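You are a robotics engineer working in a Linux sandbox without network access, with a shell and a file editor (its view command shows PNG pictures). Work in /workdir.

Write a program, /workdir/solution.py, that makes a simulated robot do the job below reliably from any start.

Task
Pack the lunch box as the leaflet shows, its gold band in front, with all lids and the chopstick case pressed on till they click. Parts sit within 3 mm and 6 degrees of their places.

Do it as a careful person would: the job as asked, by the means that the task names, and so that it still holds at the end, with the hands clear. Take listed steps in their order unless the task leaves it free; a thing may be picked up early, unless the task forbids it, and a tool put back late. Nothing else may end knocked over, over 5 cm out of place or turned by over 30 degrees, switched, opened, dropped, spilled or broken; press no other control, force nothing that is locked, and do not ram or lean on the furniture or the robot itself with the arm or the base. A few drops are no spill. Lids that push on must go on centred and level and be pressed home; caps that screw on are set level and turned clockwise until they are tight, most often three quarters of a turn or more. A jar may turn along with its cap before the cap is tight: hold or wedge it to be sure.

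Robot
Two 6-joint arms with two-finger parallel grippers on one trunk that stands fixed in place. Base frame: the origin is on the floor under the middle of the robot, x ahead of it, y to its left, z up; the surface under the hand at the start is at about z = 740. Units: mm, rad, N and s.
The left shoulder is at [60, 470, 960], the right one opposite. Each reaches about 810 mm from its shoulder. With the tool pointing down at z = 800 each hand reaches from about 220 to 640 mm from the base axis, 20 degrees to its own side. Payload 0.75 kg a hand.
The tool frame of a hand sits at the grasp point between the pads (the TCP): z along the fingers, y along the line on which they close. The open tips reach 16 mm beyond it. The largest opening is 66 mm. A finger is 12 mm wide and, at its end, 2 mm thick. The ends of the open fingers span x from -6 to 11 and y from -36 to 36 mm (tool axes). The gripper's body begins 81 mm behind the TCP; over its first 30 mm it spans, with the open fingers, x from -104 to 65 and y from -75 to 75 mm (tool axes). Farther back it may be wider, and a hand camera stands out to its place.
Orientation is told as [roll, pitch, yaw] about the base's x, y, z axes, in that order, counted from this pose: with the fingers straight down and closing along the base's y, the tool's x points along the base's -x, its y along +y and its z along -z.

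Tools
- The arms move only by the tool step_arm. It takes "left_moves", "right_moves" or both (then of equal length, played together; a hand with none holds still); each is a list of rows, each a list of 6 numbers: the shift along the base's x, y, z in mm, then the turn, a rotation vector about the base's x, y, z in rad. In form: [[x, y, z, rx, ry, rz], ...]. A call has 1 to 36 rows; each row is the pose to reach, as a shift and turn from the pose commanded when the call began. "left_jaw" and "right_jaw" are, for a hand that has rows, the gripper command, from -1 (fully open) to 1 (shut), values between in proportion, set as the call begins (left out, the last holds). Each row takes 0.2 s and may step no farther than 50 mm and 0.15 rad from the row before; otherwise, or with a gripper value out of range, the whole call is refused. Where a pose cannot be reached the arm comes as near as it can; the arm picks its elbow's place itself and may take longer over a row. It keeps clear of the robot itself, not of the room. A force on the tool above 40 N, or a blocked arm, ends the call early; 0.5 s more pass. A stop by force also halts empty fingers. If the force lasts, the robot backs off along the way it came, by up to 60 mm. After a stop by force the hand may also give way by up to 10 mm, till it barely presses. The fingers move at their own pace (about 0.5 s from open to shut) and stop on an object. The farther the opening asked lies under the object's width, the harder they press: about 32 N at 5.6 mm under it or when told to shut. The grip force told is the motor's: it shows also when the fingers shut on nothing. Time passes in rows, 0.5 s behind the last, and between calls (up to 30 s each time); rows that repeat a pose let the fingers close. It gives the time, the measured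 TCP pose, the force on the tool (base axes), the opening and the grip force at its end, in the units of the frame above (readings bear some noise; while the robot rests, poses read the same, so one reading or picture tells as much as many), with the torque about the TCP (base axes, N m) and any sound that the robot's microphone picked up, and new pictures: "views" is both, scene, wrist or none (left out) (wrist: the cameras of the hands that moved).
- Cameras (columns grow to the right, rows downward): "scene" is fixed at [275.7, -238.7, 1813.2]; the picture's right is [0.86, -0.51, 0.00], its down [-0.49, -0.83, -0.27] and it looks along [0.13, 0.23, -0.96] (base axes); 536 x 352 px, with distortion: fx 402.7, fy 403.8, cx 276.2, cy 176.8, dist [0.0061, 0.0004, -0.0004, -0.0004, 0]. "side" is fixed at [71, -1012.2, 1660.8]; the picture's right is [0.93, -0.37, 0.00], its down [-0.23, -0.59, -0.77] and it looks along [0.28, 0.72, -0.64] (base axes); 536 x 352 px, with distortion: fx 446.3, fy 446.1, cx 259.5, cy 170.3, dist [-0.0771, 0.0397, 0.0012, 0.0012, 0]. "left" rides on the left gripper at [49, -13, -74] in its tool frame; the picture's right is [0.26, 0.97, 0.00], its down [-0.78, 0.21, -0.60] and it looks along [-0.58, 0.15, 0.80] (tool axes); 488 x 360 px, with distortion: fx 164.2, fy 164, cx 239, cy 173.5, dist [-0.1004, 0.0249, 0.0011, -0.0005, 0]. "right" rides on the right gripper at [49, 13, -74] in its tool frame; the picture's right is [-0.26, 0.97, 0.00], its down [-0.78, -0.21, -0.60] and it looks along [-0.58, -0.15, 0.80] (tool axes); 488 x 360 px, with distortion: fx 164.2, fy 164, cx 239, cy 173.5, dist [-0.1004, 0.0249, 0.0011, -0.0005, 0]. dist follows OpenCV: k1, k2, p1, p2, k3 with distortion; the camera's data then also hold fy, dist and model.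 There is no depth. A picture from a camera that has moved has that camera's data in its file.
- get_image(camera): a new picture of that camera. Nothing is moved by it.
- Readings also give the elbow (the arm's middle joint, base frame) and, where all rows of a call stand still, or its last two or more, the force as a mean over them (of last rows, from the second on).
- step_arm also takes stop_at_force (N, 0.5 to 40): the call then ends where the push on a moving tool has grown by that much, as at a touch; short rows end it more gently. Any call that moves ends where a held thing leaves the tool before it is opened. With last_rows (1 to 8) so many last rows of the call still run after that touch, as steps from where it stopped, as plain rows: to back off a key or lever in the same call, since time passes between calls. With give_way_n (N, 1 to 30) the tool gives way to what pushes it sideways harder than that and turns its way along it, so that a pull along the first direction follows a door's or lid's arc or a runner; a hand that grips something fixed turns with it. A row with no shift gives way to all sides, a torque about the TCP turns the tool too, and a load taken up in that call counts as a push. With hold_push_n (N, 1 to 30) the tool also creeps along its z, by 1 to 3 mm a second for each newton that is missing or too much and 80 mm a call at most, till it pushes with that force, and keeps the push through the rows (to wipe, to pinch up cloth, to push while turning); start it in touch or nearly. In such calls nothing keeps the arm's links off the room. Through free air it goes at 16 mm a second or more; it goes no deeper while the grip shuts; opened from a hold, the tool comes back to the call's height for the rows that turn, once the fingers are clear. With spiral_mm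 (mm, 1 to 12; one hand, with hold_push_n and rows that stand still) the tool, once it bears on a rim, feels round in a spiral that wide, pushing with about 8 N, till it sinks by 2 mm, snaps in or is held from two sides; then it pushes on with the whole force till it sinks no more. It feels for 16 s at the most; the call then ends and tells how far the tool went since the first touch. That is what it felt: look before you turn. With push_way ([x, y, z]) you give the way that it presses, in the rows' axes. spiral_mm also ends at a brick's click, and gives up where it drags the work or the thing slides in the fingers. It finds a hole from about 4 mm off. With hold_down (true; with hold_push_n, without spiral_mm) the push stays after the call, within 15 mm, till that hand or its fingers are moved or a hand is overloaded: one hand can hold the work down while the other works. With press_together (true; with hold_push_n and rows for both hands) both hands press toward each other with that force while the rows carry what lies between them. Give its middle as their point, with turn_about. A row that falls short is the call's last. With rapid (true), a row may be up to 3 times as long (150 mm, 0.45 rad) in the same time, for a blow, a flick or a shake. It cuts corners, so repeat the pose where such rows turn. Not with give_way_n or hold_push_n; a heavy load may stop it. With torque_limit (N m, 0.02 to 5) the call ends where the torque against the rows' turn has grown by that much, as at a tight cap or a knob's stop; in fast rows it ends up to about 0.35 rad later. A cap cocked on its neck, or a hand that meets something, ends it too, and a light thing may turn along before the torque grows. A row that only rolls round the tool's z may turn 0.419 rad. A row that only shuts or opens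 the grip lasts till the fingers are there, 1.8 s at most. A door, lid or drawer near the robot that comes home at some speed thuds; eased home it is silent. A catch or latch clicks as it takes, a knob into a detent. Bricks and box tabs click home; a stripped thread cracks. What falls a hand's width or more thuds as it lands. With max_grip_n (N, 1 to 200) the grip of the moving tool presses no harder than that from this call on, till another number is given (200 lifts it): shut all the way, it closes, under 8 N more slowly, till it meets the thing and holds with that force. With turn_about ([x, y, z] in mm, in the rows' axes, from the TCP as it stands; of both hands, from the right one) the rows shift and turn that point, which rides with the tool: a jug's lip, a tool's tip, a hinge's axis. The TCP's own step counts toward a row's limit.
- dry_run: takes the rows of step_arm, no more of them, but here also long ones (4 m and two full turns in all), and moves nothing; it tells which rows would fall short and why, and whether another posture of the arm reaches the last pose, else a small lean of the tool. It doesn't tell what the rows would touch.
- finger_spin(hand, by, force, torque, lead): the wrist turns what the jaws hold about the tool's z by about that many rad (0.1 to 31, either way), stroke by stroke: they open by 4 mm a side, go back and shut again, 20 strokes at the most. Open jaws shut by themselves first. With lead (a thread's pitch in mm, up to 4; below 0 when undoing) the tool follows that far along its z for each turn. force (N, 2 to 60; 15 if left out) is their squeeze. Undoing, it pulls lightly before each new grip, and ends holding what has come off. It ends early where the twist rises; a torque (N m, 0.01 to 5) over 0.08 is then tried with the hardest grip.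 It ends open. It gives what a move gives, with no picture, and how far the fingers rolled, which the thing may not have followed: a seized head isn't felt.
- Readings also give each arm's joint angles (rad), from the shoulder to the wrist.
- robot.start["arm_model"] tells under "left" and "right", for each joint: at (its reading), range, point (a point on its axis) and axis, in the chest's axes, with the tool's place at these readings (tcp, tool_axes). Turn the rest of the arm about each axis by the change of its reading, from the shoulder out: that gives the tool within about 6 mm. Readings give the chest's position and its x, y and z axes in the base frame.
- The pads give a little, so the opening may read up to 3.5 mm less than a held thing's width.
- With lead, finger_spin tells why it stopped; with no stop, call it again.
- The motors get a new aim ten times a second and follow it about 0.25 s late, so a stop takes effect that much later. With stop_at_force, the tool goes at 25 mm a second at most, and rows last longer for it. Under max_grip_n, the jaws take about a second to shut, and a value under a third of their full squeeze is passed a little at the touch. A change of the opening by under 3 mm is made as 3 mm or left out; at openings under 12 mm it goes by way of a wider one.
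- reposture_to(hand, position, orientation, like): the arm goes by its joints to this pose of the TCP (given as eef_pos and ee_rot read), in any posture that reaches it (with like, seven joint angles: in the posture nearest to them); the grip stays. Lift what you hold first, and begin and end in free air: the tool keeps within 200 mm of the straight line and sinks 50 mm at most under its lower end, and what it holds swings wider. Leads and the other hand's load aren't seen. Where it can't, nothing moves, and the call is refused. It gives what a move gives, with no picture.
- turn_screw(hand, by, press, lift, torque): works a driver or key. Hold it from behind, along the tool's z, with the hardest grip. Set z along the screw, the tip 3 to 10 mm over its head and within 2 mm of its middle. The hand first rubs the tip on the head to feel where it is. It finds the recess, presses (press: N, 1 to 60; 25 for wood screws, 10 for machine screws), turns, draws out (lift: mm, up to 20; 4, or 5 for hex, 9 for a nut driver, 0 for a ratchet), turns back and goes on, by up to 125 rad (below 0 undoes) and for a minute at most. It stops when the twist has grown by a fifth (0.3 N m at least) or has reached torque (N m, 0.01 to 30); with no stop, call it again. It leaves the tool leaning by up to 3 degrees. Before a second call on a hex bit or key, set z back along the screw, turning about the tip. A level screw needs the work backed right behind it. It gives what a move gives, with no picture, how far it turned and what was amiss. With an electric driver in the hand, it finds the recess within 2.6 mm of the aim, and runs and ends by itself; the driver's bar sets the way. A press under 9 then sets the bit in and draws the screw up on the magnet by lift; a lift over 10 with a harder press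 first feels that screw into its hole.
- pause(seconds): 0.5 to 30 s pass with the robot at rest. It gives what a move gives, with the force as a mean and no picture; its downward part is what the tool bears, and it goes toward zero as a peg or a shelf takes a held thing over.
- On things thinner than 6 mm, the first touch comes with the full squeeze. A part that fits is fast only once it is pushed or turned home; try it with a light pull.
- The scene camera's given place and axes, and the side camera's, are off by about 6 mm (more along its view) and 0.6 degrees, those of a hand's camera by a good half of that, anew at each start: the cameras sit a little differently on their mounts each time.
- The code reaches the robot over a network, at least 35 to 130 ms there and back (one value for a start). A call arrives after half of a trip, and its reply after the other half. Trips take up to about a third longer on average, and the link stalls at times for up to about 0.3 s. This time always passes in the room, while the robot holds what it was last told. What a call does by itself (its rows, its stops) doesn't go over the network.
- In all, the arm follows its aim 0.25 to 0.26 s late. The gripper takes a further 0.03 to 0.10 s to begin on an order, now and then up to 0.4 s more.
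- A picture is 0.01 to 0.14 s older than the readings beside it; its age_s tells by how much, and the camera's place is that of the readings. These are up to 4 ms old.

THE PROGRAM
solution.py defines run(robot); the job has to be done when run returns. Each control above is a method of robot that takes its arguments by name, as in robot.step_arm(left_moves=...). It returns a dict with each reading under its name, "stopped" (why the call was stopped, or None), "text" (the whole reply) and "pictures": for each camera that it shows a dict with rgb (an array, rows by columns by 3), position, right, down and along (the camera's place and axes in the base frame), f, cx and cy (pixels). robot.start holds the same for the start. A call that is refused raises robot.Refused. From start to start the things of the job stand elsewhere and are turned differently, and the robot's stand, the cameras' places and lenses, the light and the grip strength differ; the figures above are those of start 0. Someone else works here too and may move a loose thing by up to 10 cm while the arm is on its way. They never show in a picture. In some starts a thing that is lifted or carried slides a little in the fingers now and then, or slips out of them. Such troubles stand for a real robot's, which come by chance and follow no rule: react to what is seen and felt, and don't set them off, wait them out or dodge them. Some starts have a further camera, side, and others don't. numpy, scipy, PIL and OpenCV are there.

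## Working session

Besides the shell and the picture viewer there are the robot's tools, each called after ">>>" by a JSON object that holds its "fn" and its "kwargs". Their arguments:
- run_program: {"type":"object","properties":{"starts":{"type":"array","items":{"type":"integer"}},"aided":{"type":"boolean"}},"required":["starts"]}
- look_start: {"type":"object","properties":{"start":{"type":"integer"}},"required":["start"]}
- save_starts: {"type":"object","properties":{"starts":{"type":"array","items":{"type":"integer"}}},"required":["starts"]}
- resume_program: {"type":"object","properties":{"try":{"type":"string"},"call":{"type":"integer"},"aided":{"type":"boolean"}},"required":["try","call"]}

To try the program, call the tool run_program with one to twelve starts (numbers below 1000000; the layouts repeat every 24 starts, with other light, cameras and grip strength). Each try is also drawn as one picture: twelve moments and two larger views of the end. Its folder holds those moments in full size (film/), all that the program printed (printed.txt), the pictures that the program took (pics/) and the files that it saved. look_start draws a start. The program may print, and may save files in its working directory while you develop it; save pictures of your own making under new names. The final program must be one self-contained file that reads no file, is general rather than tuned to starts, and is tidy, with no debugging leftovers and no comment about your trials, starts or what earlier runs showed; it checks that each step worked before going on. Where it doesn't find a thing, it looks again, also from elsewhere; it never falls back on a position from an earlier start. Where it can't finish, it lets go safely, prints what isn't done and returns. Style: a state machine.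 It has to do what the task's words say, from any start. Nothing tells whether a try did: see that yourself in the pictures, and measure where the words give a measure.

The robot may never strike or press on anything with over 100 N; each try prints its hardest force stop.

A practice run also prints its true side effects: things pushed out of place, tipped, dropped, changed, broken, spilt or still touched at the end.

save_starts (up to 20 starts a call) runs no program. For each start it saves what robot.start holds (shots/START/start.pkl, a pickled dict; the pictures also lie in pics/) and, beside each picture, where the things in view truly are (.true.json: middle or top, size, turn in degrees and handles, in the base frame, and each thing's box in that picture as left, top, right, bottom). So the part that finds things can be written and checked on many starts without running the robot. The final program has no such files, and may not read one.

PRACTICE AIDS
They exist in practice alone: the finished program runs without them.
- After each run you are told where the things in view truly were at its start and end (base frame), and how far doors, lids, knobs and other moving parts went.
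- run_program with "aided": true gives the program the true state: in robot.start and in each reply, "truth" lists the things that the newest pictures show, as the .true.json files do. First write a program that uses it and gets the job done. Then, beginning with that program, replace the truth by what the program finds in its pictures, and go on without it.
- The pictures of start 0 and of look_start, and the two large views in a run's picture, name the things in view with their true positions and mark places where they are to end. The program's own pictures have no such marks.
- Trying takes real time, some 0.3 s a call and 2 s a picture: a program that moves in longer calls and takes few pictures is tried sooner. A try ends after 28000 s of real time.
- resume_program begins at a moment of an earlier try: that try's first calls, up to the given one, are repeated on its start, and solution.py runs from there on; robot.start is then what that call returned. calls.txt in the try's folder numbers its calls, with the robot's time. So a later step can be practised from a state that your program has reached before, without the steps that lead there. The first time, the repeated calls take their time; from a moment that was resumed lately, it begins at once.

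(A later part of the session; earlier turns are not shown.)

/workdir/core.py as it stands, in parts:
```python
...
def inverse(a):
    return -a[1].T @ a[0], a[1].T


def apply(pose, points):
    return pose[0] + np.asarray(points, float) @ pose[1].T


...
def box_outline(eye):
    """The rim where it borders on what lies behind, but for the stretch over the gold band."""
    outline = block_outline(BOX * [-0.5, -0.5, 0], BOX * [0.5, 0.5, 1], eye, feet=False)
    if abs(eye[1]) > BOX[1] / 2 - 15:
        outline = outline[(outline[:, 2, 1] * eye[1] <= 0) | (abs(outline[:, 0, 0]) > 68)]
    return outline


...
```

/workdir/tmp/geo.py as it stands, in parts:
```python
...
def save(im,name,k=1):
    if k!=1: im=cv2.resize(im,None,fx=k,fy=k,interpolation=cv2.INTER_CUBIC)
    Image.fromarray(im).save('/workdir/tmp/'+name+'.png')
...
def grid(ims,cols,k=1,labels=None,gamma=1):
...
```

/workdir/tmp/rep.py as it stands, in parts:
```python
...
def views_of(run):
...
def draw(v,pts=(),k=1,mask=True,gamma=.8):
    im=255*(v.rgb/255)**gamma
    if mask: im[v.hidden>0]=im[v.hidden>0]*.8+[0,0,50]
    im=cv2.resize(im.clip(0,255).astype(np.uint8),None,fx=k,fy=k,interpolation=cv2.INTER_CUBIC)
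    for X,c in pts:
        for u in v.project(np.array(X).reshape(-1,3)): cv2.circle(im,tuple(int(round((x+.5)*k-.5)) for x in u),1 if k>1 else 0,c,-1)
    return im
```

View /workdir/tmp/a.png

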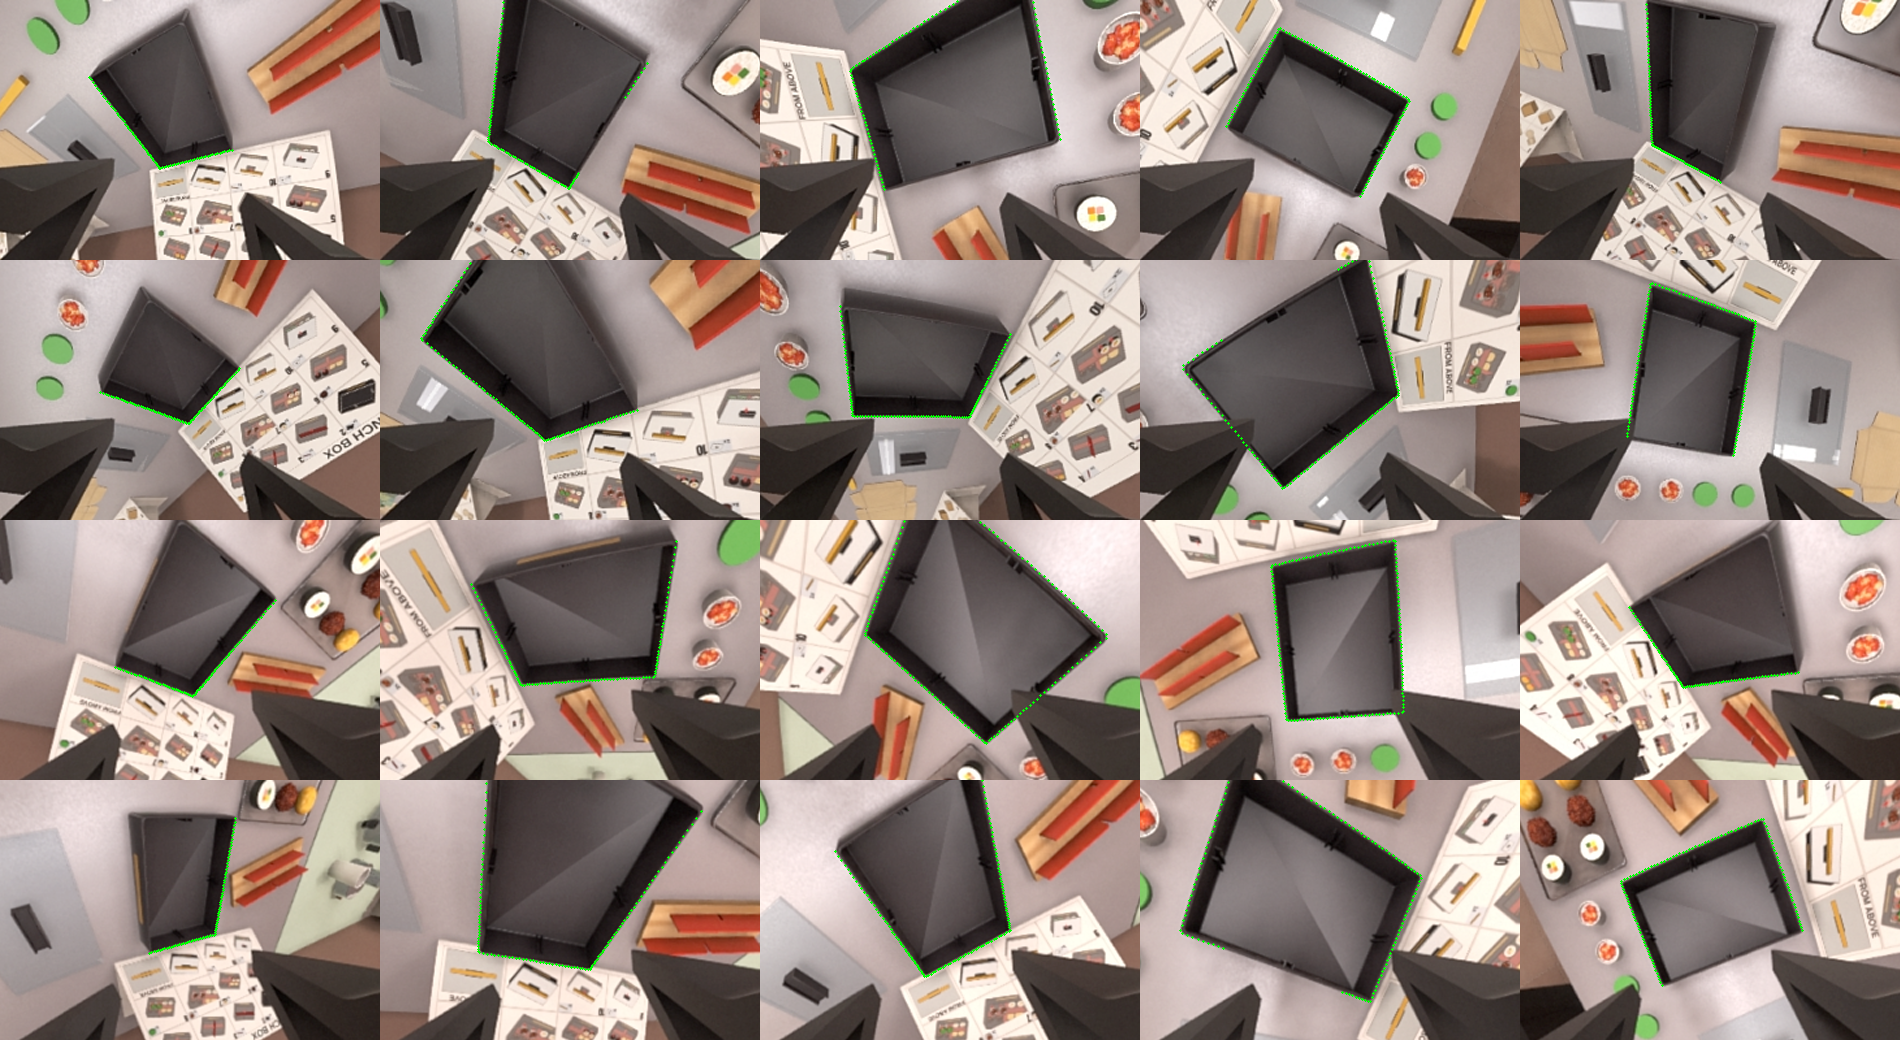

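```bash
cd /workdir/tmp; cat > t1.py <<'E'
from rep import *
L,A,V=views_of('011_start23'); box=A['left'].X['box']; W=V[3:23]
save(grid([draw(v,[(C.apply(box,C.box_outline(C.apply(C.inverse(box),v.camera[0]))[::2,0]),(0,255,0))],k=3.3,mask=False,gamma=.6)[:640,400:1350] for v in (W[2],W[8],W[13],W[18])],2),'a')
E
python t1.py
```

```text
(no output)
```

View /workdir/tmp/a.png

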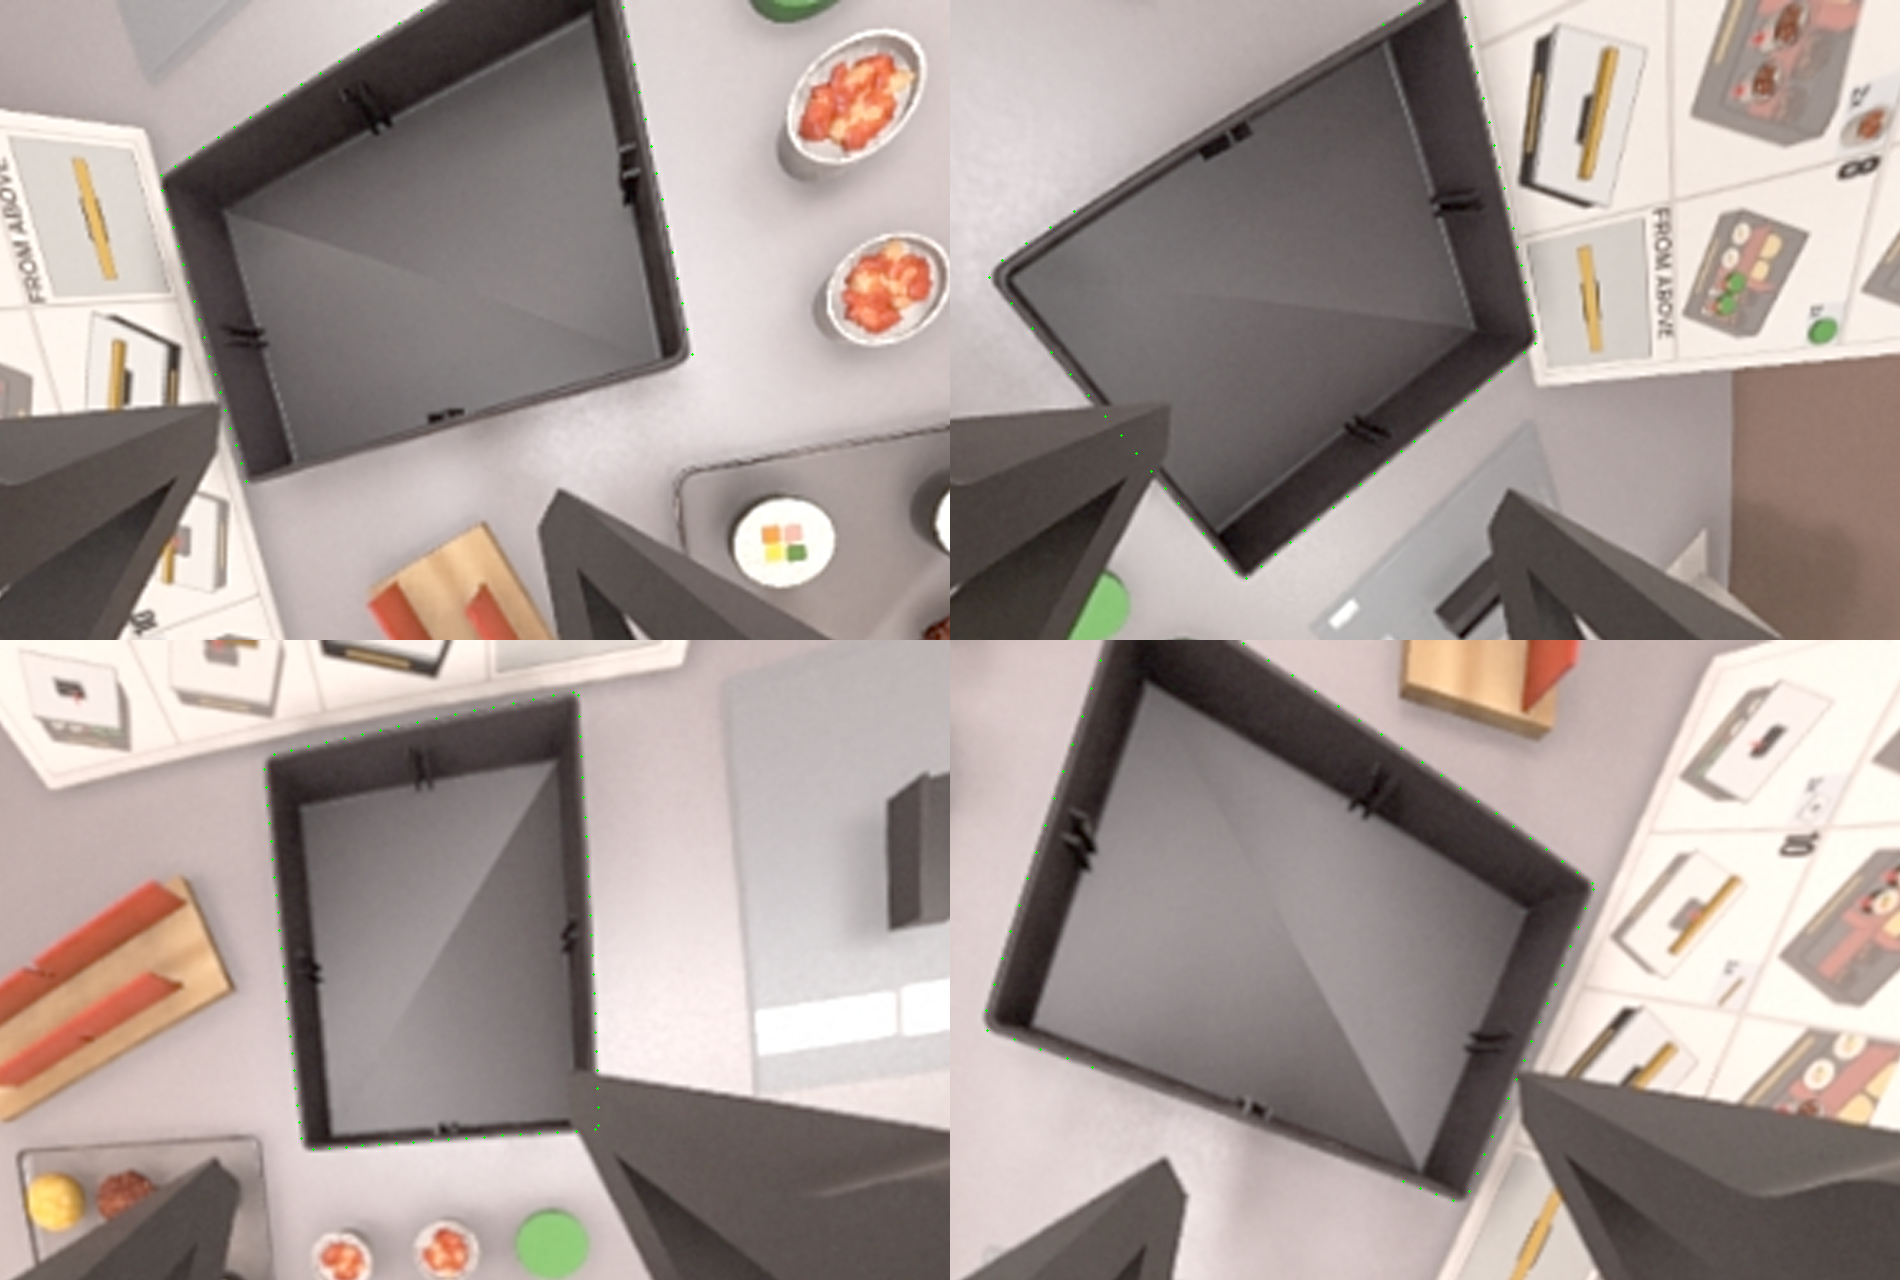

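```bash
cd /workdir; ls; cat src/a_base.py src/b_arm.py
```

```text
__pycache__
core.py
dev.py
harness.py
kin.py
pics
runs
shots
solution.py
src
start0
tmp
"""Pack the lunch box as its leaflet shows.

The hand cameras first calibrate both arms against the box rim and the fingertips.  A state machine then
brings the box within reach of both arms and works through the leaflet, measuring each part just before it
is taken and again after it is put down.  Units are mm, rad and N; a pose is a pair (position, rotation).
"""
import itertools
from dataclasses import dataclass, field

import cv2
import numpy as np
from scipy.ndimage import map_coordinates
from scipy.optimize import least_squares
from scipy.spatial.transform import Rotation

TABLE = 740.0
UP = np.array([0.0, 0.0, 1.0])


class Failed(Exception):
    """A step could not be done; the message tells what is left undone."""


# ---------------------------------------------------------------- geometry

def turn(vector):
    """Rotation matrix of a rotation vector."""
    return cv2.Rodrigues(np.array(vector, float))[0]


def turn_of(matrix):
    """Rotation vector of a rotation matrix."""
    return Rotation.from_matrix(matrix).as_rotvec()


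def rot_z(angle):
    c, s = np.cos(angle), np.sin(angle)
    return np.array([[c, -s, 0.0], [s, c, 0.0], [0.0, 0.0, 1.0]])


def rot_y(angle):
    c, s = np.cos(angle), np.sin(angle)
    return np.array([[c, 0.0, s], [0.0, 1.0, 0.0], [-s, 0.0, c]])


def wrap(angle, period=2 * np.pi):
    return (angle + period / 2) % period - period / 2


def length(vector):
    return float(np.linalg.norm(vector))


def flat_pose(x, y, z, yaw=0.0):
    return np.array([x, y, z], float), rot_z(yaw)


def yaw_of(pose):
    return float(np.arctan2(pose[1][1, 0], pose[1][0, 0]))


def compose(a, b):
    return a[0] + a[1] @ b[0], a[1] @ b[1]


def inverse(a):
    return -a[1].T @ a[0], a[1].T


def apply(pose, points):
    return pose[0] + np.asarray(points, float) @ pose[1].T


def nudged(pose, step):
    """The pose shifted by step[:3] and turned about its own origin by step[3:], in the outer axes."""
    return pose[0] + step[:3], turn(step[3:]) @ pose[1]


def difference(a, b):
    """The step that nudges pose b into pose a."""
    return np.r_[a[0] - b[0], turn_of(a[1] @ b[1].T)]


def raised(pose, height):
    return pose[0] + height * UP, pose[1]


def hand_turn(yaw, lean=0.0):
    """Fingers down with the camera's side toward yaw; lean tips the hand over toward the camera's side."""
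    return rot_z(yaw) @ rot_y(lean) @ np.diag([1.0, -1.0, -1.0])


# ---------------------------------------------------------------- the arms

UPPER_ARM = np.array([59.5, 0.0, 300.0])
FOREARM, HAND = 300.0, 200.0
ELBOW_OFFSET = np.arctan2(UPPER_ARM[0], UPPER_ARM[2])
MOST_REACH = 596.0                                  # shoulder to wrist, short of a straight elbow
JOINT_LOW = np.array([-2.9, -1.0, 0.3, -1.5, 0.25, -2.95])
JOINT_HIGH = np.array([2.9, 1.205, 2.6, 1.5, 2.15, 2.95])
OPEN = 66.0
TIP = np.array([2.5, 0.0, 16.0])                    # middle between the fingertips, tool axes


def forward(shoulder, q):
    swing = rot_z(q[0])
    fore = swing @ rot_y(q[1] + q[2])
    tool = fore @ rot_z(q[3]) @ rot_y(q[4]) @ rot_z(q[5])
    return shoulder + swing @ rot_y(q[1]) @ UPPER_ARM + FOREARM * fore[:, 2] + HAND * tool[:, 2], tool


def backward(shoulder, pose):
    """Joint angles (elbow up) for a tool pose."""
    wrist = pose[0] - HAND * pose[1][:, 2] - shoulder
    upper = length(UPPER_ARM)
    bend = np.arccos(np.clip((wrist @ wrist - upper ** 2 - FOREARM ** 2) / (2 * upper * FOREARM), -1, 1))
    swing = np.arctan2(wrist[1], wrist[0])
    lift = (np.arctan2(np.hypot(wrist[0], wrist[1]), wrist[2]) - ELBOW_OFFSET
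            - np.arctan2(FOREARM * np.sin(bend), upper + FOREARM * np.cos(bend)))
    m = (rot_z(swing) @ rot_y(lift + bend + ELBOW_OFFSET)).T @ pose[1]
    return np.array([swing, lift, bend + ELBOW_OFFSET, np.arctan2(m[1, 2], m[0, 2]),
                     np.arccos(np.clip(m[2, 2], -1, 1)), np.arctan2(m[2, 1], -m[2, 0])])


class Arm:
    """One arm, moved by true poses: it makes up for its encoders' offsets and for its joints' friction."""

    def __init__(self, robot, side):
        self.robot, self.side = robot, side
        self.sign = 1 if side == "left" else -1
        self.shoulder = np.array([60.0, 470.0 * self.sign, 960.0])
        self.base = self.shoulder, np.eye(3)        # where the shoulder truly is
        self.offset = np.zeros(6)                   # true joint angles less the read ones
        self.way = np.ones(6)                       # the way that each joint last moved
        self.trim = np.zeros((2, 6))                # learnt lag of each joint, going back and going forth
        self.sounds = []
        self.read(robot.start)
        self.command = forward(self.shoulder, self.q)
        picture = robot.start["pictures"][side]
        self.mount = compose(inverse(self.command), camera_pose(picture))

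    def read(self, reply):
        self.reply = reply
        tool = Rotation.from_euler("xyz", reply[self.side + "_ee_rot"]).as_matrix() @ np.diag([-1.0, 1.0, -1.0])
        self.q = backward(self.shoulder, (np.array(reply[self.side + "_eef_pos"], float), tool))
        self.width = reply[self.side + "_gripper_width"]
        self.force = np.array(reply[self.side + "_force"], float)

    @property
    def pose(self):
        return self.pose_at(self.q)

    def pose_at(self, q):
        """Where the tool truly is at these readings."""
        return compose(self.base, forward(0.0, q + self.offset))

    def joints(self, pose):
        """The readings at which the tool truly has this pose."""
        return backward(0.0, compose(inverse(self.base), pose)) - self.offset

    def margin(self, pose):
        """How well the pose lies within reach, roughly in mm; below zero it is out of reach."""
        room = MOST_REACH - length(pose[0] - HAND * pose[1][:, 2] - self.base[0])
        q = self.joints(pose)
        return min(room, 400 * (q - JOINT_LOW).min(), 400 * (JOINT_HIGH - q).min())

    def jacobian(self, q, point):
        """Step of a point that rides with the tool, and the tool's turn, for each radian of each joint."""
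        def at(angles):
            return compose(self.pose_at(angles), (point, np.eye(3)))
        return np.array([difference(at(q + 1e-4 * e), at(q)) for e in np.eye(6)]).T / 1e-4

    def lag(self, q, way):
        """How far the command has to lead joints that move this way."""
        pose = forward(self.shoulder, q)
        radius = length((pose[0] - HAND * pose[1][:, 2] - self.shoulder)[:2])
        back = np.array([-0.003, -radius * 7e-5, -0.011, -0.0015, -0.0025, -0.0025])
        forth = np.array([0.003, -0.003, -0.002, 0.0015, 0.0025, 0.0025])
        return np.where(way > 0, forth + self.trim[1], back + self.trim[0])

    def send(self, commands, **options):
        """Play commanded joint angles, one row each, split up where a row would be too long."""
        poses, last = [], self.command
        for q in commands:
            pose = forward(self.shoulder, q)
            step = difference(pose, last)
            parts = int(max(length(step[:3]) / 48, length(step[3:]) / 0.14)) + 1
            poses += [nudged(last, step * (i + 1) / parts) for i in range(parts)]
            last = pose
        while poses:
            count = len(poses) if len(poses) <= 36 else 18
            batch, poses = poses[:count], poses[count:]
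            rows = [difference(pose, self.command).tolist() for pose in batch]
            self.command = batch[-1]
            self.read(self.robot.step_arm(**{self.side + "_moves": rows}, **options))
            if self.reply["stopped"] or any("out of reach" in key for key in self.reply):
                self.restart()
                return False
        return True

    def restart(self):
        """Make the commanded pose known again, where the arm stands."""
        self.command = forward(self.shoulder, self.q + self.lag(self.q, np.ones(6)))
        angles = Rotation.from_matrix(self.command[1] @ np.diag([-1.0, 1.0, -1.0])).as_euler("xyz")
        self.read(self.robot.reposture_to(hand=self.side, position=self.command[0].tolist(),
                                          orientation=angles.tolist()))

    def follow(self, goals, free=True, **options):
        """Lead the joints through these readings.  In free air, what they then lack trims the lag."""
        command, last = backward(self.shoulder, self.command), self.q
        moved, commands = np.zeros(6, bool), []
        for q in goals:
            moving = abs(q - last) > 0.001
            self.way = np.where(moving, np.sign(q - last), self.way)
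            command = np.where(moving | moved, q + self.lag(q, self.way), command)
            moved |= moving
            last = np.where(moving, q, last)
            commands.append(command)
        done = self.send(commands, **options)
        if free and done:
            joints = np.flatnonzero(moved)
            self.trim[(self.way[joints] > 0).astype(int), joints] += 0.4 * np.clip(goals[-1] - self.q, -0.01, 0.01)[joints]
        return done

    def line(self, start, end, pace):
        """Readings along a straight line, pace mm a row; the wrist's roll goes the way that its joint allows."""
        a, b = self.joints(start), self.joints(end)
        roll = b[5] - a[5]
        step = difference((end[0], end[1] @ rot_z(-roll)), start)
        rows = int(max(length(step[:3]), 280 * length(step[3:]), 200 * abs(roll)) / pace) + 1
        path = []
        for share in np.arange(1, rows + 1) / rows:
            position, tool = nudged(start, step * share)
            path.append(self.joints((position, tool @ rot_z(roll * share))))
        return path

    def move(self, *poses, pace=30.0, free=True, **options):
        """Go through these poses on straight lines."""
        stops = (self.pose,) + poses
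        return self.follow([q for a, b in zip(stops, poses) for q in self.line(a, b, pace)], free, **options)

    def settle(self, pose, point=TIP, within=(0.6, 2.0, 0.012), tries=8):
        """Correct in free air till a point of the tool is where it lies in this pose (across, in height, in turn)."""
        goal = compose(pose, (point, np.eye(3)))
        scale = np.array([within[0], within[0], within[1], within[2], within[2], within[2]])
        for attempt in range(tries + 1):
            error = difference(goal, compose(self.pose, (point, np.eye(3)))) / scale
            if max(length(error[:2]), abs(error[2:]).max()) < 1:
                return True
            if attempt < tries:
                weighted = self.jacobian(self.q, point) / scale[:, None]
                reluctance = np.array([20.0, 30.0 if abs(error[2]) > 0.8 else 500.0, 40.0, 20.0, 20.0, 20.0])
                step = np.linalg.solve(weighted.T @ weighted + np.diag(reluctance ** 2), weighted.T @ error)
                self.follow([self.q + step])
        return False

    def grip(self, width, force=200.0, rows=3):
        """Set the opening, or shut with width 0, and wait for the fingers."""
        jaw = float(np.clip(1 - width / 33.0, -1, 1))
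        self.send([backward(self.shoulder, self.command)] * rows, max_grip_n=force, **{self.side + "_jaw": jaw})

    def look(self):
        """A picture from this hand, at rest."""
        self.read(self.robot.pause(seconds=0.5))
        return View(self.robot.get_image(camera=self.side)["pictures"][self.side], self)
```

```bash
cd /workdir; cat src/c_view.py src/d_box.py
```

```text
# ---------------------------------------------------------------- pictures

# A finger's outline as the camera sees it, and corners of its hull; y counts from the pad.
FINGER_OUTLINE = np.array([[-24.1, 5.85, -45.0], [-2.2, -0.1, 16.0], [7.9, 0.1, 16.0], [15.2, 17.55, -22.0]])
FINGER_HULLS = (np.vstack([FINGER_OUTLINE, [[-27, 6, -58], [-27, 26, -58], [0, 7, -75]]]),
                np.array([[15, 3, -22], [15, 17.5, -22], [24, 23, -40], [32, 27, -54], [32, 6, -54], [24, 27, -72],
                          [-14, 6, -75], [-27, 26, -58]]))


def camera_pose(picture):
    axes = np.array([picture["right"], picture["down"], picture["along"]], float).T
    return np.array(picture["position"], float), Rotation.from_matrix(axes).as_matrix()


def sample(image, pixels):
    return map_coordinates(image, [pixels[..., 1], pixels[..., 0]], order=1, mode="nearest")


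class View:
    """A hand camera's picture with the arm's readings, so that it follows each new calibration."""

    def __init__(self, picture, arm):
        self.arm, self.q, self.width = arm, arm.q, arm.width
        self.rgb = np.asarray(picture["rgb"], np.float32)
        self.focal = np.array([picture["f"], picture.get("fy", picture["f"])])
        self.centre = np.array([picture["cx"], picture["cy"]]) - 0.5
        self.distortion = np.array(picture.get("dist", np.zeros(5)), float)
        self.update()

    def update(self):
        self.tool = self.arm.pose_at(self.q)
        self.camera = compose(self.tool, self.arm.mount)
        self.hidden = np.zeros(self.rgb.shape[:2], np.float32)
        for side, hull in itertools.product((1, -1), FINGER_HULLS):
            self.hide(apply(self.tool, (hull + [0, self.width / 2, 0]) * [1, side, 1]))
        self.hidden[-40:] = 1

    def hide(self, corners, margin=3):
        """Leave out the part of the picture that a convex body with these corners covers."""
        local = (corners - self.camera[0]) @ self.camera[1]
        hull = cv2.convexHull((local[:, :2] / np.maximum(local[:, 2:], 2.0)).astype(np.float32))[:, 0]
        rim = (hull[:, None] + np.linspace(0, 1, 40)[:, None] * (np.roll(hull, -1, 0) - hull)[:, None]).reshape(-1, 2)
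        polygon = self.pixels(np.c_[rim, np.ones(len(rim))]).round().astype(np.int32)
        cv2.fillPoly(self.hidden, [polygon], 1.0)
        cv2.polylines(self.hidden, [polygon], True, 1.0, 2 * margin)

    def project(self, points):
        return self.pixels((points - self.camera[0]) @ self.camera[1])

    def pixels(self, local):
        depth = np.maximum(local[..., 2], np.hypot(local[..., 0], local[..., 1]) / 2.6 + 1e-6)
        x, y = local[..., 0] / depth, local[..., 1] / depth
        k1, k2, p1, p2, k3 = self.distortion
        r2 = x * x + y * y
        gain = 1 + r2 * (k1 + r2 * (k2 + r2 * k3))
        return np.stack([x * gain + 2 * p1 * x * y + p2 * (r2 + 2 * x * x),
                         y * gain + p1 * (r2 + 2 * y * y) + 2 * p2 * x * y], -1) * self.focal + self.centre

    def shows(self, pixels, hidden=None):
        height, width = self.hidden.shape
        inside = (pixels > 1).all(-1) & (pixels[..., 0] < width - 2) & (pixels[..., 1] < height - 2)
        return inside & (sample(self.hidden if hidden is None else hidden, pixels) == 0)

    def darkness(self):
        return -cv2.GaussianBlur(self.rgb.mean(2), (0, 0), 0.6) / 120


def polyline(corners, outward, spacing=5.0, trim=2.0):
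    """Points along straight edges, with their directions and a way out of the body for each."""
    rows = []
    for (a, b), out in zip(corners, outward):
        a, b = np.array(a, float), np.array(b, float)
        size = length(b - a)
        for t in np.linspace(trim, size - trim, max(2, int(size / spacing))):
            rows.append([a + (b - a) * t / size, (b - a) / size, out])
    return np.array(rows, float).reshape(-1, 3, 3)


def block_outline(low, high, eye, feet=True, spacing=5.0):
    """The silhouette of a block between two corners, seen from eye; without feet, its top edges alone."""
    low, high = np.array(low, float), np.array(high, float)
    edges, outward = [], []
    for axis, (s, t) in itertools.product(range(3), itertools.product((-1, 1), repeat=2)):
        u, v = (axis + 1) % 3, (axis + 2) % 3
        out = np.zeros(3)
        out[u], out[v] = s, t
        a, b = np.where(out > 0, high, low), np.where(out < 0, low, high)
        if (s * (eye[u] - a[u]) > 0) != (t * (eye[v] - a[v]) > 0) and (feet or out[2] > 0):
            edges.append((a, b))
            outward.append(out)
    return polyline(edges, outward, spacing)


@dataclass
class Fit:
    pose: tuple
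    information: np.ndarray     # about a step of the pose
    support: float              # share of the outline in view that lies on an edge
    count: int                  # points that do


def find_edges(view, image, pose, outline, reach, least, hidden=None):
    """For each point of an outline, the nearby place where the image falls most steeply on the way out."""
    points = apply(pose, outline[:, 0])
    pixels = view.project(points)
    along = view.project(points + 0.5 * outline[:, 1] @ pose[1].T) - pixels
    normals = along[:, ::-1] * [1, -1] / (np.linalg.norm(along, axis=1, keepdims=True) + 1e-9)
    out = view.project(points + 0.5 * outline[:, 2] @ pose[1].T) - pixels
    normals *= np.sign((out * normals).sum(1))[:, None]
    steps = np.arange(-reach - 1, reach + 1.01, 0.5)
    probes = pixels[:, None] + steps[:, None] * normals[:, None]
    profile, shown = sample(image, probes), view.shows(probes, hidden)
    fall = (profile[:, :-2] - profile[:, 2:]) * (shown[:, :-2] & shown[:, 2:])
    best = np.clip((fall * (1 - 0.4 * abs(steps[1:-1]) / reach)).argmax(1), 1, fall.shape[1] - 2)
    before, peak, after = (fall[np.arange(len(best)), best + k] for k in (-1, 0, 1))
    shift = steps[1:-1][best] + np.clip(0.25 * (before - after) / np.minimum(before - 2 * peak + after, -1e-6), -.5, .5)
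    found = (peak > least) & (before > 0) & (after > 0)
    return outline[found, 0], normals[found], (pixels + shift[:, None] * normals)[found], int(shown[:, len(steps) // 2].sum())


def fit_outline(sights, outline, pose, spread, reaches=(8, 4, 2.5), least=0.08, roughness=0.4, hidden=None):
    """Move a body's pose till its outline lies on the edges in these (view, image) pairs.

    outline(eye) gives it in the body's axes.  spread is how far the given pose may be off, along and about
    the base's axes.  reaches are the widths searched, in pixels; roughness is how far true edges stray.
    """
    guess, prior = pose, np.diag(1 / np.square(spread))
    information, errors, shown = np.zeros((6, 6)), np.zeros(0), 0
    for reach in reaches:
        edges = [(view,) + find_edges(view, image, pose, outline(apply(inverse(pose), view.camera[0])), reach, least, hidden)
                 for view, image in sights]
        shown = sum(edge[4] for edge in edges)

        def misses(trial):
            return np.concatenate([((view.project(apply(trial, points)) - targets) * normals).sum(1)
                                   for view, points, normals, targets, _ in edges])
        errors = misses(pose)
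        slope = np.array([(misses(nudged(pose, 1e-4 * e)) - errors) / 1e-4 for e in np.eye(6)]).T
        for width in np.geomspace(reach, max(roughness, reach / 6), 6):
            weights = 1 / (1 + (errors / (2 * width)) ** 2) ** 2 / (2 * max(roughness, width / 3)) ** 2
            information = slope.T @ (slope * weights[:, None])
            pull = slope.T @ (weights * errors) + prior @ difference(pose, guess)
            pose = nudged(pose, -np.linalg.solve(information + prior, pull))
            errors = misses(pose)
    count = int((abs(errors) < 2 * roughness).sum())
    return Fit(pose, information, count / max(shown, 1), count)


def finger_outline(width):
    edges, outward = [], []
    for side in (1, -1):
        corners = (FINGER_OUTLINE + [0, width / 2, 0]) * [1, side, 1]
        edges += zip(corners[:-1], corners[1:])
        outward += [[-1, -side, 0], [0, -side, 1], [1, side, 1]]
    return polyline(edges, outward, spacing=2.5)


def fit_mount(views):
    """How the camera sits on the hand, from the open fingers against the brightest of many backgrounds."""
    view = views[0]
    image = np.percentile([v.darkness() for v in views], 15, axis=0).astype(np.float32)
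    outline = finger_outline(view.width)
    fit = fit_outline([(view, image)], lambda eye: outline, view.tool, [4] * 3 + [0.003] * 3, (20, 12, 6, 3, 2),
                      least=0.04, roughness=0.25, hidden=np.zeros_like(image))
    if fit.support < 0.5:
        raise Failed("the fingers are not seen by their camera, so nothing is packed")
    return compose(inverse(fit.pose), view.camera)


def grid_points(low, high, cell, height):
    """Points of a level grid: rows along x, columns along y."""
    x, y = np.meshgrid(np.arange(low[0], high[0], cell), np.arange(low[1], high[1], cell), indexing="ij")
    return np.stack([x, y, np.full_like(x, height, float)], -1)


def seen_on(view, image, points, steepest=1.1):
    """The image's values at these points, and where the view shows them from steeply enough above."""
    pixels = view.project(points)
    rays = points - view.camera[0]
    shown = view.shows(pixels) & (np.hypot(rays[..., 0], rays[..., 1]) < -np.tan(steepest) * rays[..., 2])
    pixels = pixels.astype(np.float32)
    return cv2.remap(image, pixels[..., 0], pixels[..., 1], cv2.INTER_LINEAR), shown


def search(view, image, size, height, low, high, round_shape=False, gap=5.0, cell=3.0):
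    """Level places, best first, where a rectangle or disc of this size is high in the image and its surround low.

    Gives (contrast, pose) pairs.
    """
    points = grid_points(low, high, cell, height)
    values, shown = seen_on(view, image, points)
    shown = shown.astype(np.float32)
    values = values * shown
    border = 8.0 + 0.06 * min(size)
    half = int((np.hypot(*size) / 2 + gap + border) / cell) + 1
    offsets = np.stack(np.meshgrid(*[np.arange(-half, half + 1) * cell] * 2, indexing="ij"), -1)
    turns = [0.0] if round_shape else np.arange(0, np.pi, np.pi / (18 if size[0] < 3 * size[1] else 36))
    scores = []
    for yaw in turns:
        local = abs(offsets @ rot_z(yaw)[:2, :2])
        beyond = np.linalg.norm(local, axis=-1) - size[0] / 2 if round_shape else (local - np.array(size) / 2).max(-1)
        means, enough = [], True
        for zone, least in ((beyond <= -min(gap, min(size) / 4), 0.55), ((beyond > gap) & (beyond < gap + border), 0.45)):
            kernel = (zone / zone.sum()).astype(np.float32)
            share = cv2.filter2D(shown, -1, kernel, borderType=cv2.BORDER_CONSTANT)
            means.append(cv2.filter2D(values, -1, kernel, borderType=cv2.BORDER_CONSTANT) / (share + 0.05))
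            enough = enough & (share > least)
        scores.append(np.where(enough, means[0] - means[1], -1.0))
    best, which = np.max(scores, 0), np.argmax(scores, 0)
    found = []
    while best.max() > 0.15 and len(found) < 6:
        spot = np.unravel_index(best.argmax(), best.shape)
        found.append((float(best[spot]), (np.r_[points[spot][:2], height], rot_z(turns[which[spot]]))))
        best[np.linalg.norm(points - points[spot], axis=-1) < 0.7 * max(size)] = -1
    return found


# ---------------------------------------------------------------- the box, and calibration against it

BOX = np.array([228.0, 173.0, 54.0])                # its frame: on the table, x to the right, the band at -y
WORK_LOW, WORK_HIGH = np.array([130.0, -640.0]), np.array([820.0, 520.0])
GAZE = np.array([-0.15, 0.0, 1.0])                  # tool axes: toward the middle of what the fingers leave free


def box_outline(eye):
    """The rim where it borders on what lies behind, but for the stretch over the gold band."""
    outline = block_outline(BOX * [-0.5, -0.5, 0], BOX * [0.5, 0.5, 1], eye, feet=False)
    if abs(eye[1]) > BOX[1] / 2 - 15:
        outline = outline[(outline[:, 2, 1] * eye[1] <= 0) | (abs(outline[:, 0, 0]) > 68)]
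    return outline


def blackness(view):
    grey = -view.darkness()
    return np.clip((np.percentile(grey[view.hidden == 0], 80) * 0.62 - grey) / 0.25, 0, 1).astype(np.float32)


def search_box(view, low=WORK_LOW + [100, 150], high=WORK_HIGH):
    found = search(view, blackness(view), BOX[:2], TABLE + BOX[2] / 2, low, high, gap=22.0, cell=5.0)
    if found and found[0][0] > 0.45:
        return flat_pose(*found[0][1][0][:2], TABLE, yaw_of(found[0][1]))
    return None


def fit_box(view, pose, spread, reaches=(8, 4, 2.5)):
    image = view.darkness()
    if reaches[0] > 8:
        pose = fit_outline([(view, cv2.GaussianBlur(blackness(view), (0, 0), 1))], box_outline, pose, spread,
                           reaches[:-2], roughness=1.0).pose
        reaches = reaches[-2:]
    return fit_outline([(view, image)], box_outline, pose, spread, reaches, roughness=0.3)


def aimed(arm, eye, target, yaw):
    """The tool pose that puts the camera at eye and has it gaze at target, the camera's side toward yaw."""
    tool = hand_turn(yaw)
    gaze, wanted = tool @ GAZE / length(GAZE), (target - eye) / length(target - eye)
    axis = np.cross(gaze, wanted)
    tool = turn(axis / (length(axis) + 1e-9) * np.arccos(np.clip(gaze @ wanted, -1, 1))) @ tool
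    return eye - tool @ arm.mount[0], tool


def view_pose(arm, target, height, back=0.0, aside=0.0, roll=0.0):
    """A pose for looking at target from this height over the table, drawn toward the shoulder till it is in reach."""
    toward = np.r_[arm.shoulder[:2] - target[:2], 0.0]
    toward /= length(toward)
    for extra in np.arange(0.0, 400.0, 10.0):
        eye = np.r_[target[:2], TABLE + height] + (back + extra) * toward + aside * np.cross(UP, toward)
        pose = aimed(arm, eye, target, np.arctan2(toward[1], toward[0]) + roll)
        if arm.margin(pose) > 10:
            return pose
    return None


def calibrate(arms, mounts, sightings, box):
    """Fit the arms' joint offsets, their cameras' mounts and the box's place to (view, fit) pairs of the box."""
    terms = []
    for view, fit in sightings:
        slack = view.arm.jacobian(view.q, apply(inverse(view.tool), fit.pose[0])) * [1, 1, 1, 2.5, 1.5, 2.5] * 1e-3
        weight = fit.information @ np.linalg.inv(np.eye(6) + slack @ slack.T @ fit.information)
        values, vectors = np.linalg.eigh((weight + weight.T) / 2)
        terms.append((view.arm, view.q, compose(inverse(view.camera), fit.pose),
                      (vectors * np.sqrt(np.maximum(values, 0))).T))
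    spread = np.array([5, 5, 4, 0.003, 0.003, 0.012,                # the shoulder's pose
                       0, 0.008, 0.01, 0.06, 0.06, 0.06,            # the joints' offsets
                       0.4, 0.3, 0.5, 0.003, 0.003, 0.002])         # the camera's mount, about the fingertips

    def install(x):
        for arm, mount, part in zip(arms, mounts, x[:-3].reshape(len(arms), -1) * spread):
            arm.base = nudged((arm.shoulder, np.eye(3)), part[:6])
            arm.offset = part[6:12]
            arm.mount = compose(nudged((TIP, np.eye(3)), part[12:]), (mount[0] - TIP, mount[1]))
        return nudged(box, np.array([x[-3], x[-2], 0, 0, 0, x[-1] / 100]))

    def misses(x):
        place = install(x)
        errors = [root @ difference(compose(compose(arm.pose_at(q), arm.mount), seen), place)
                  for arm, q, seen, root in terms]
        return np.concatenate([e / (1 + e @ e / 12) ** 0.35 for e in errors] + [x[:-3]])

    return install(least_squares(misses, np.zeros(len(arms) * len(spread) + 3), x_scale="jac", max_nfev=25).x)


def rest_pose(arm):
    return np.array([270.0, 400.0 * arm.sign, 1010.0]), hand_turn(np.pi)


def travel(arm, pose, height=900.0, pace=40.0):
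    """Go to a pose with the hand at least at this height on the way."""
    here = arm.pose
    stops = [raised(p, height - p[0][2]) for p in (here, pose) if p[0][2] < height - 5]
    arm.move(*stops, pose, pace=pace)


def find_box(arms):
    """Where the box roughly is, by the cameras of hands that are not yet calibrated."""
    for y, x in itertools.product((0.0, -150.0, 150.0), (520.0, 400.0)):
        for arm in arms:
            travel(arm, view_pose(arm, np.array([x, y, TABLE]), 420.0, back=220.0))
            box = search_box(arm.look())
            travel(arm, rest_pose(arm))
            if box is not None:
                return box
    raise Failed("the lunch box is not found, so nothing is packed")


def aligned(pose, like):
    """The box's pose, turned end for end if that makes it agree with another."""
    return compose(pose, flat_pose(0, 0, 0, np.pi)) if pose[1][:, 0] @ like[1][:, 0] < 0 else pose


def calibrate_arms(arms):
    """Look at the box from all round with each hand, and calibrate.  Gives the box's pose and the views."""
    box = find_box(arms)
    sightings = []
    for arm in arms:
        views = []
        for height, back, aside, roll in ((390, 60, 0, 0.0), (330, 40, 70, 0.9), (300, 0, 0, 1.7), (370, 0, -50, 2.5),
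                                          (330, 230, -60, 0.7), (400, 280, 60, -0.6), (270, 80, -40, -0.2),
                                          (340, 40, -80, -1.0), (290, 0, 20, -1.7), (380, 60, 50, -2.5)):
            travel(arm, view_pose(arm, box[0] + 40 * UP, height, back, aside, roll))
            views.append(arm.look())
        travel(arm, rest_pose(arm))
        sightings += views
    return solve_calibration(arms, sightings, box), sightings


def solve_calibration(arms, views, box):
    """Calibrate from these views of the box, leaving out those whose rim does not fit."""
    fingers = [fit_mount([view for view in views if view.arm is arm]) for arm in arms]
    for stage in range(3):
        if stage == 0:
            for arm, mount in zip(arms, fingers):
                arm.mount = mount
        sightings = []
        for view in views:
            view.update()
            if stage == 0:
                guess = search_box(view, box[0][:2] - 260, box[0][:2] + 260)
                if guess is None:
                    continue
                fit = fit_box(view, aligned(guess, box), [15, 15, 8, 0.06, 0.06, 0.1], (16, 10, 6, 4, 2.5))
            else:
                fit = fit_box(view, box, [5, 5, 4, 0.02, 0.02, 0.02])
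            if fit.support > 0.75 and fit.count > 40:
                sightings.append((view, fit))
        if any(sum(view.arm is arm for view, _ in sightings) < 4 for arm in arms):
            raise Failed("the arms cannot be calibrated on the box, so nothing is packed")
        box = calibrate(arms, fingers, sightings, box)
    for view in views:
        view.update()
    return box
```

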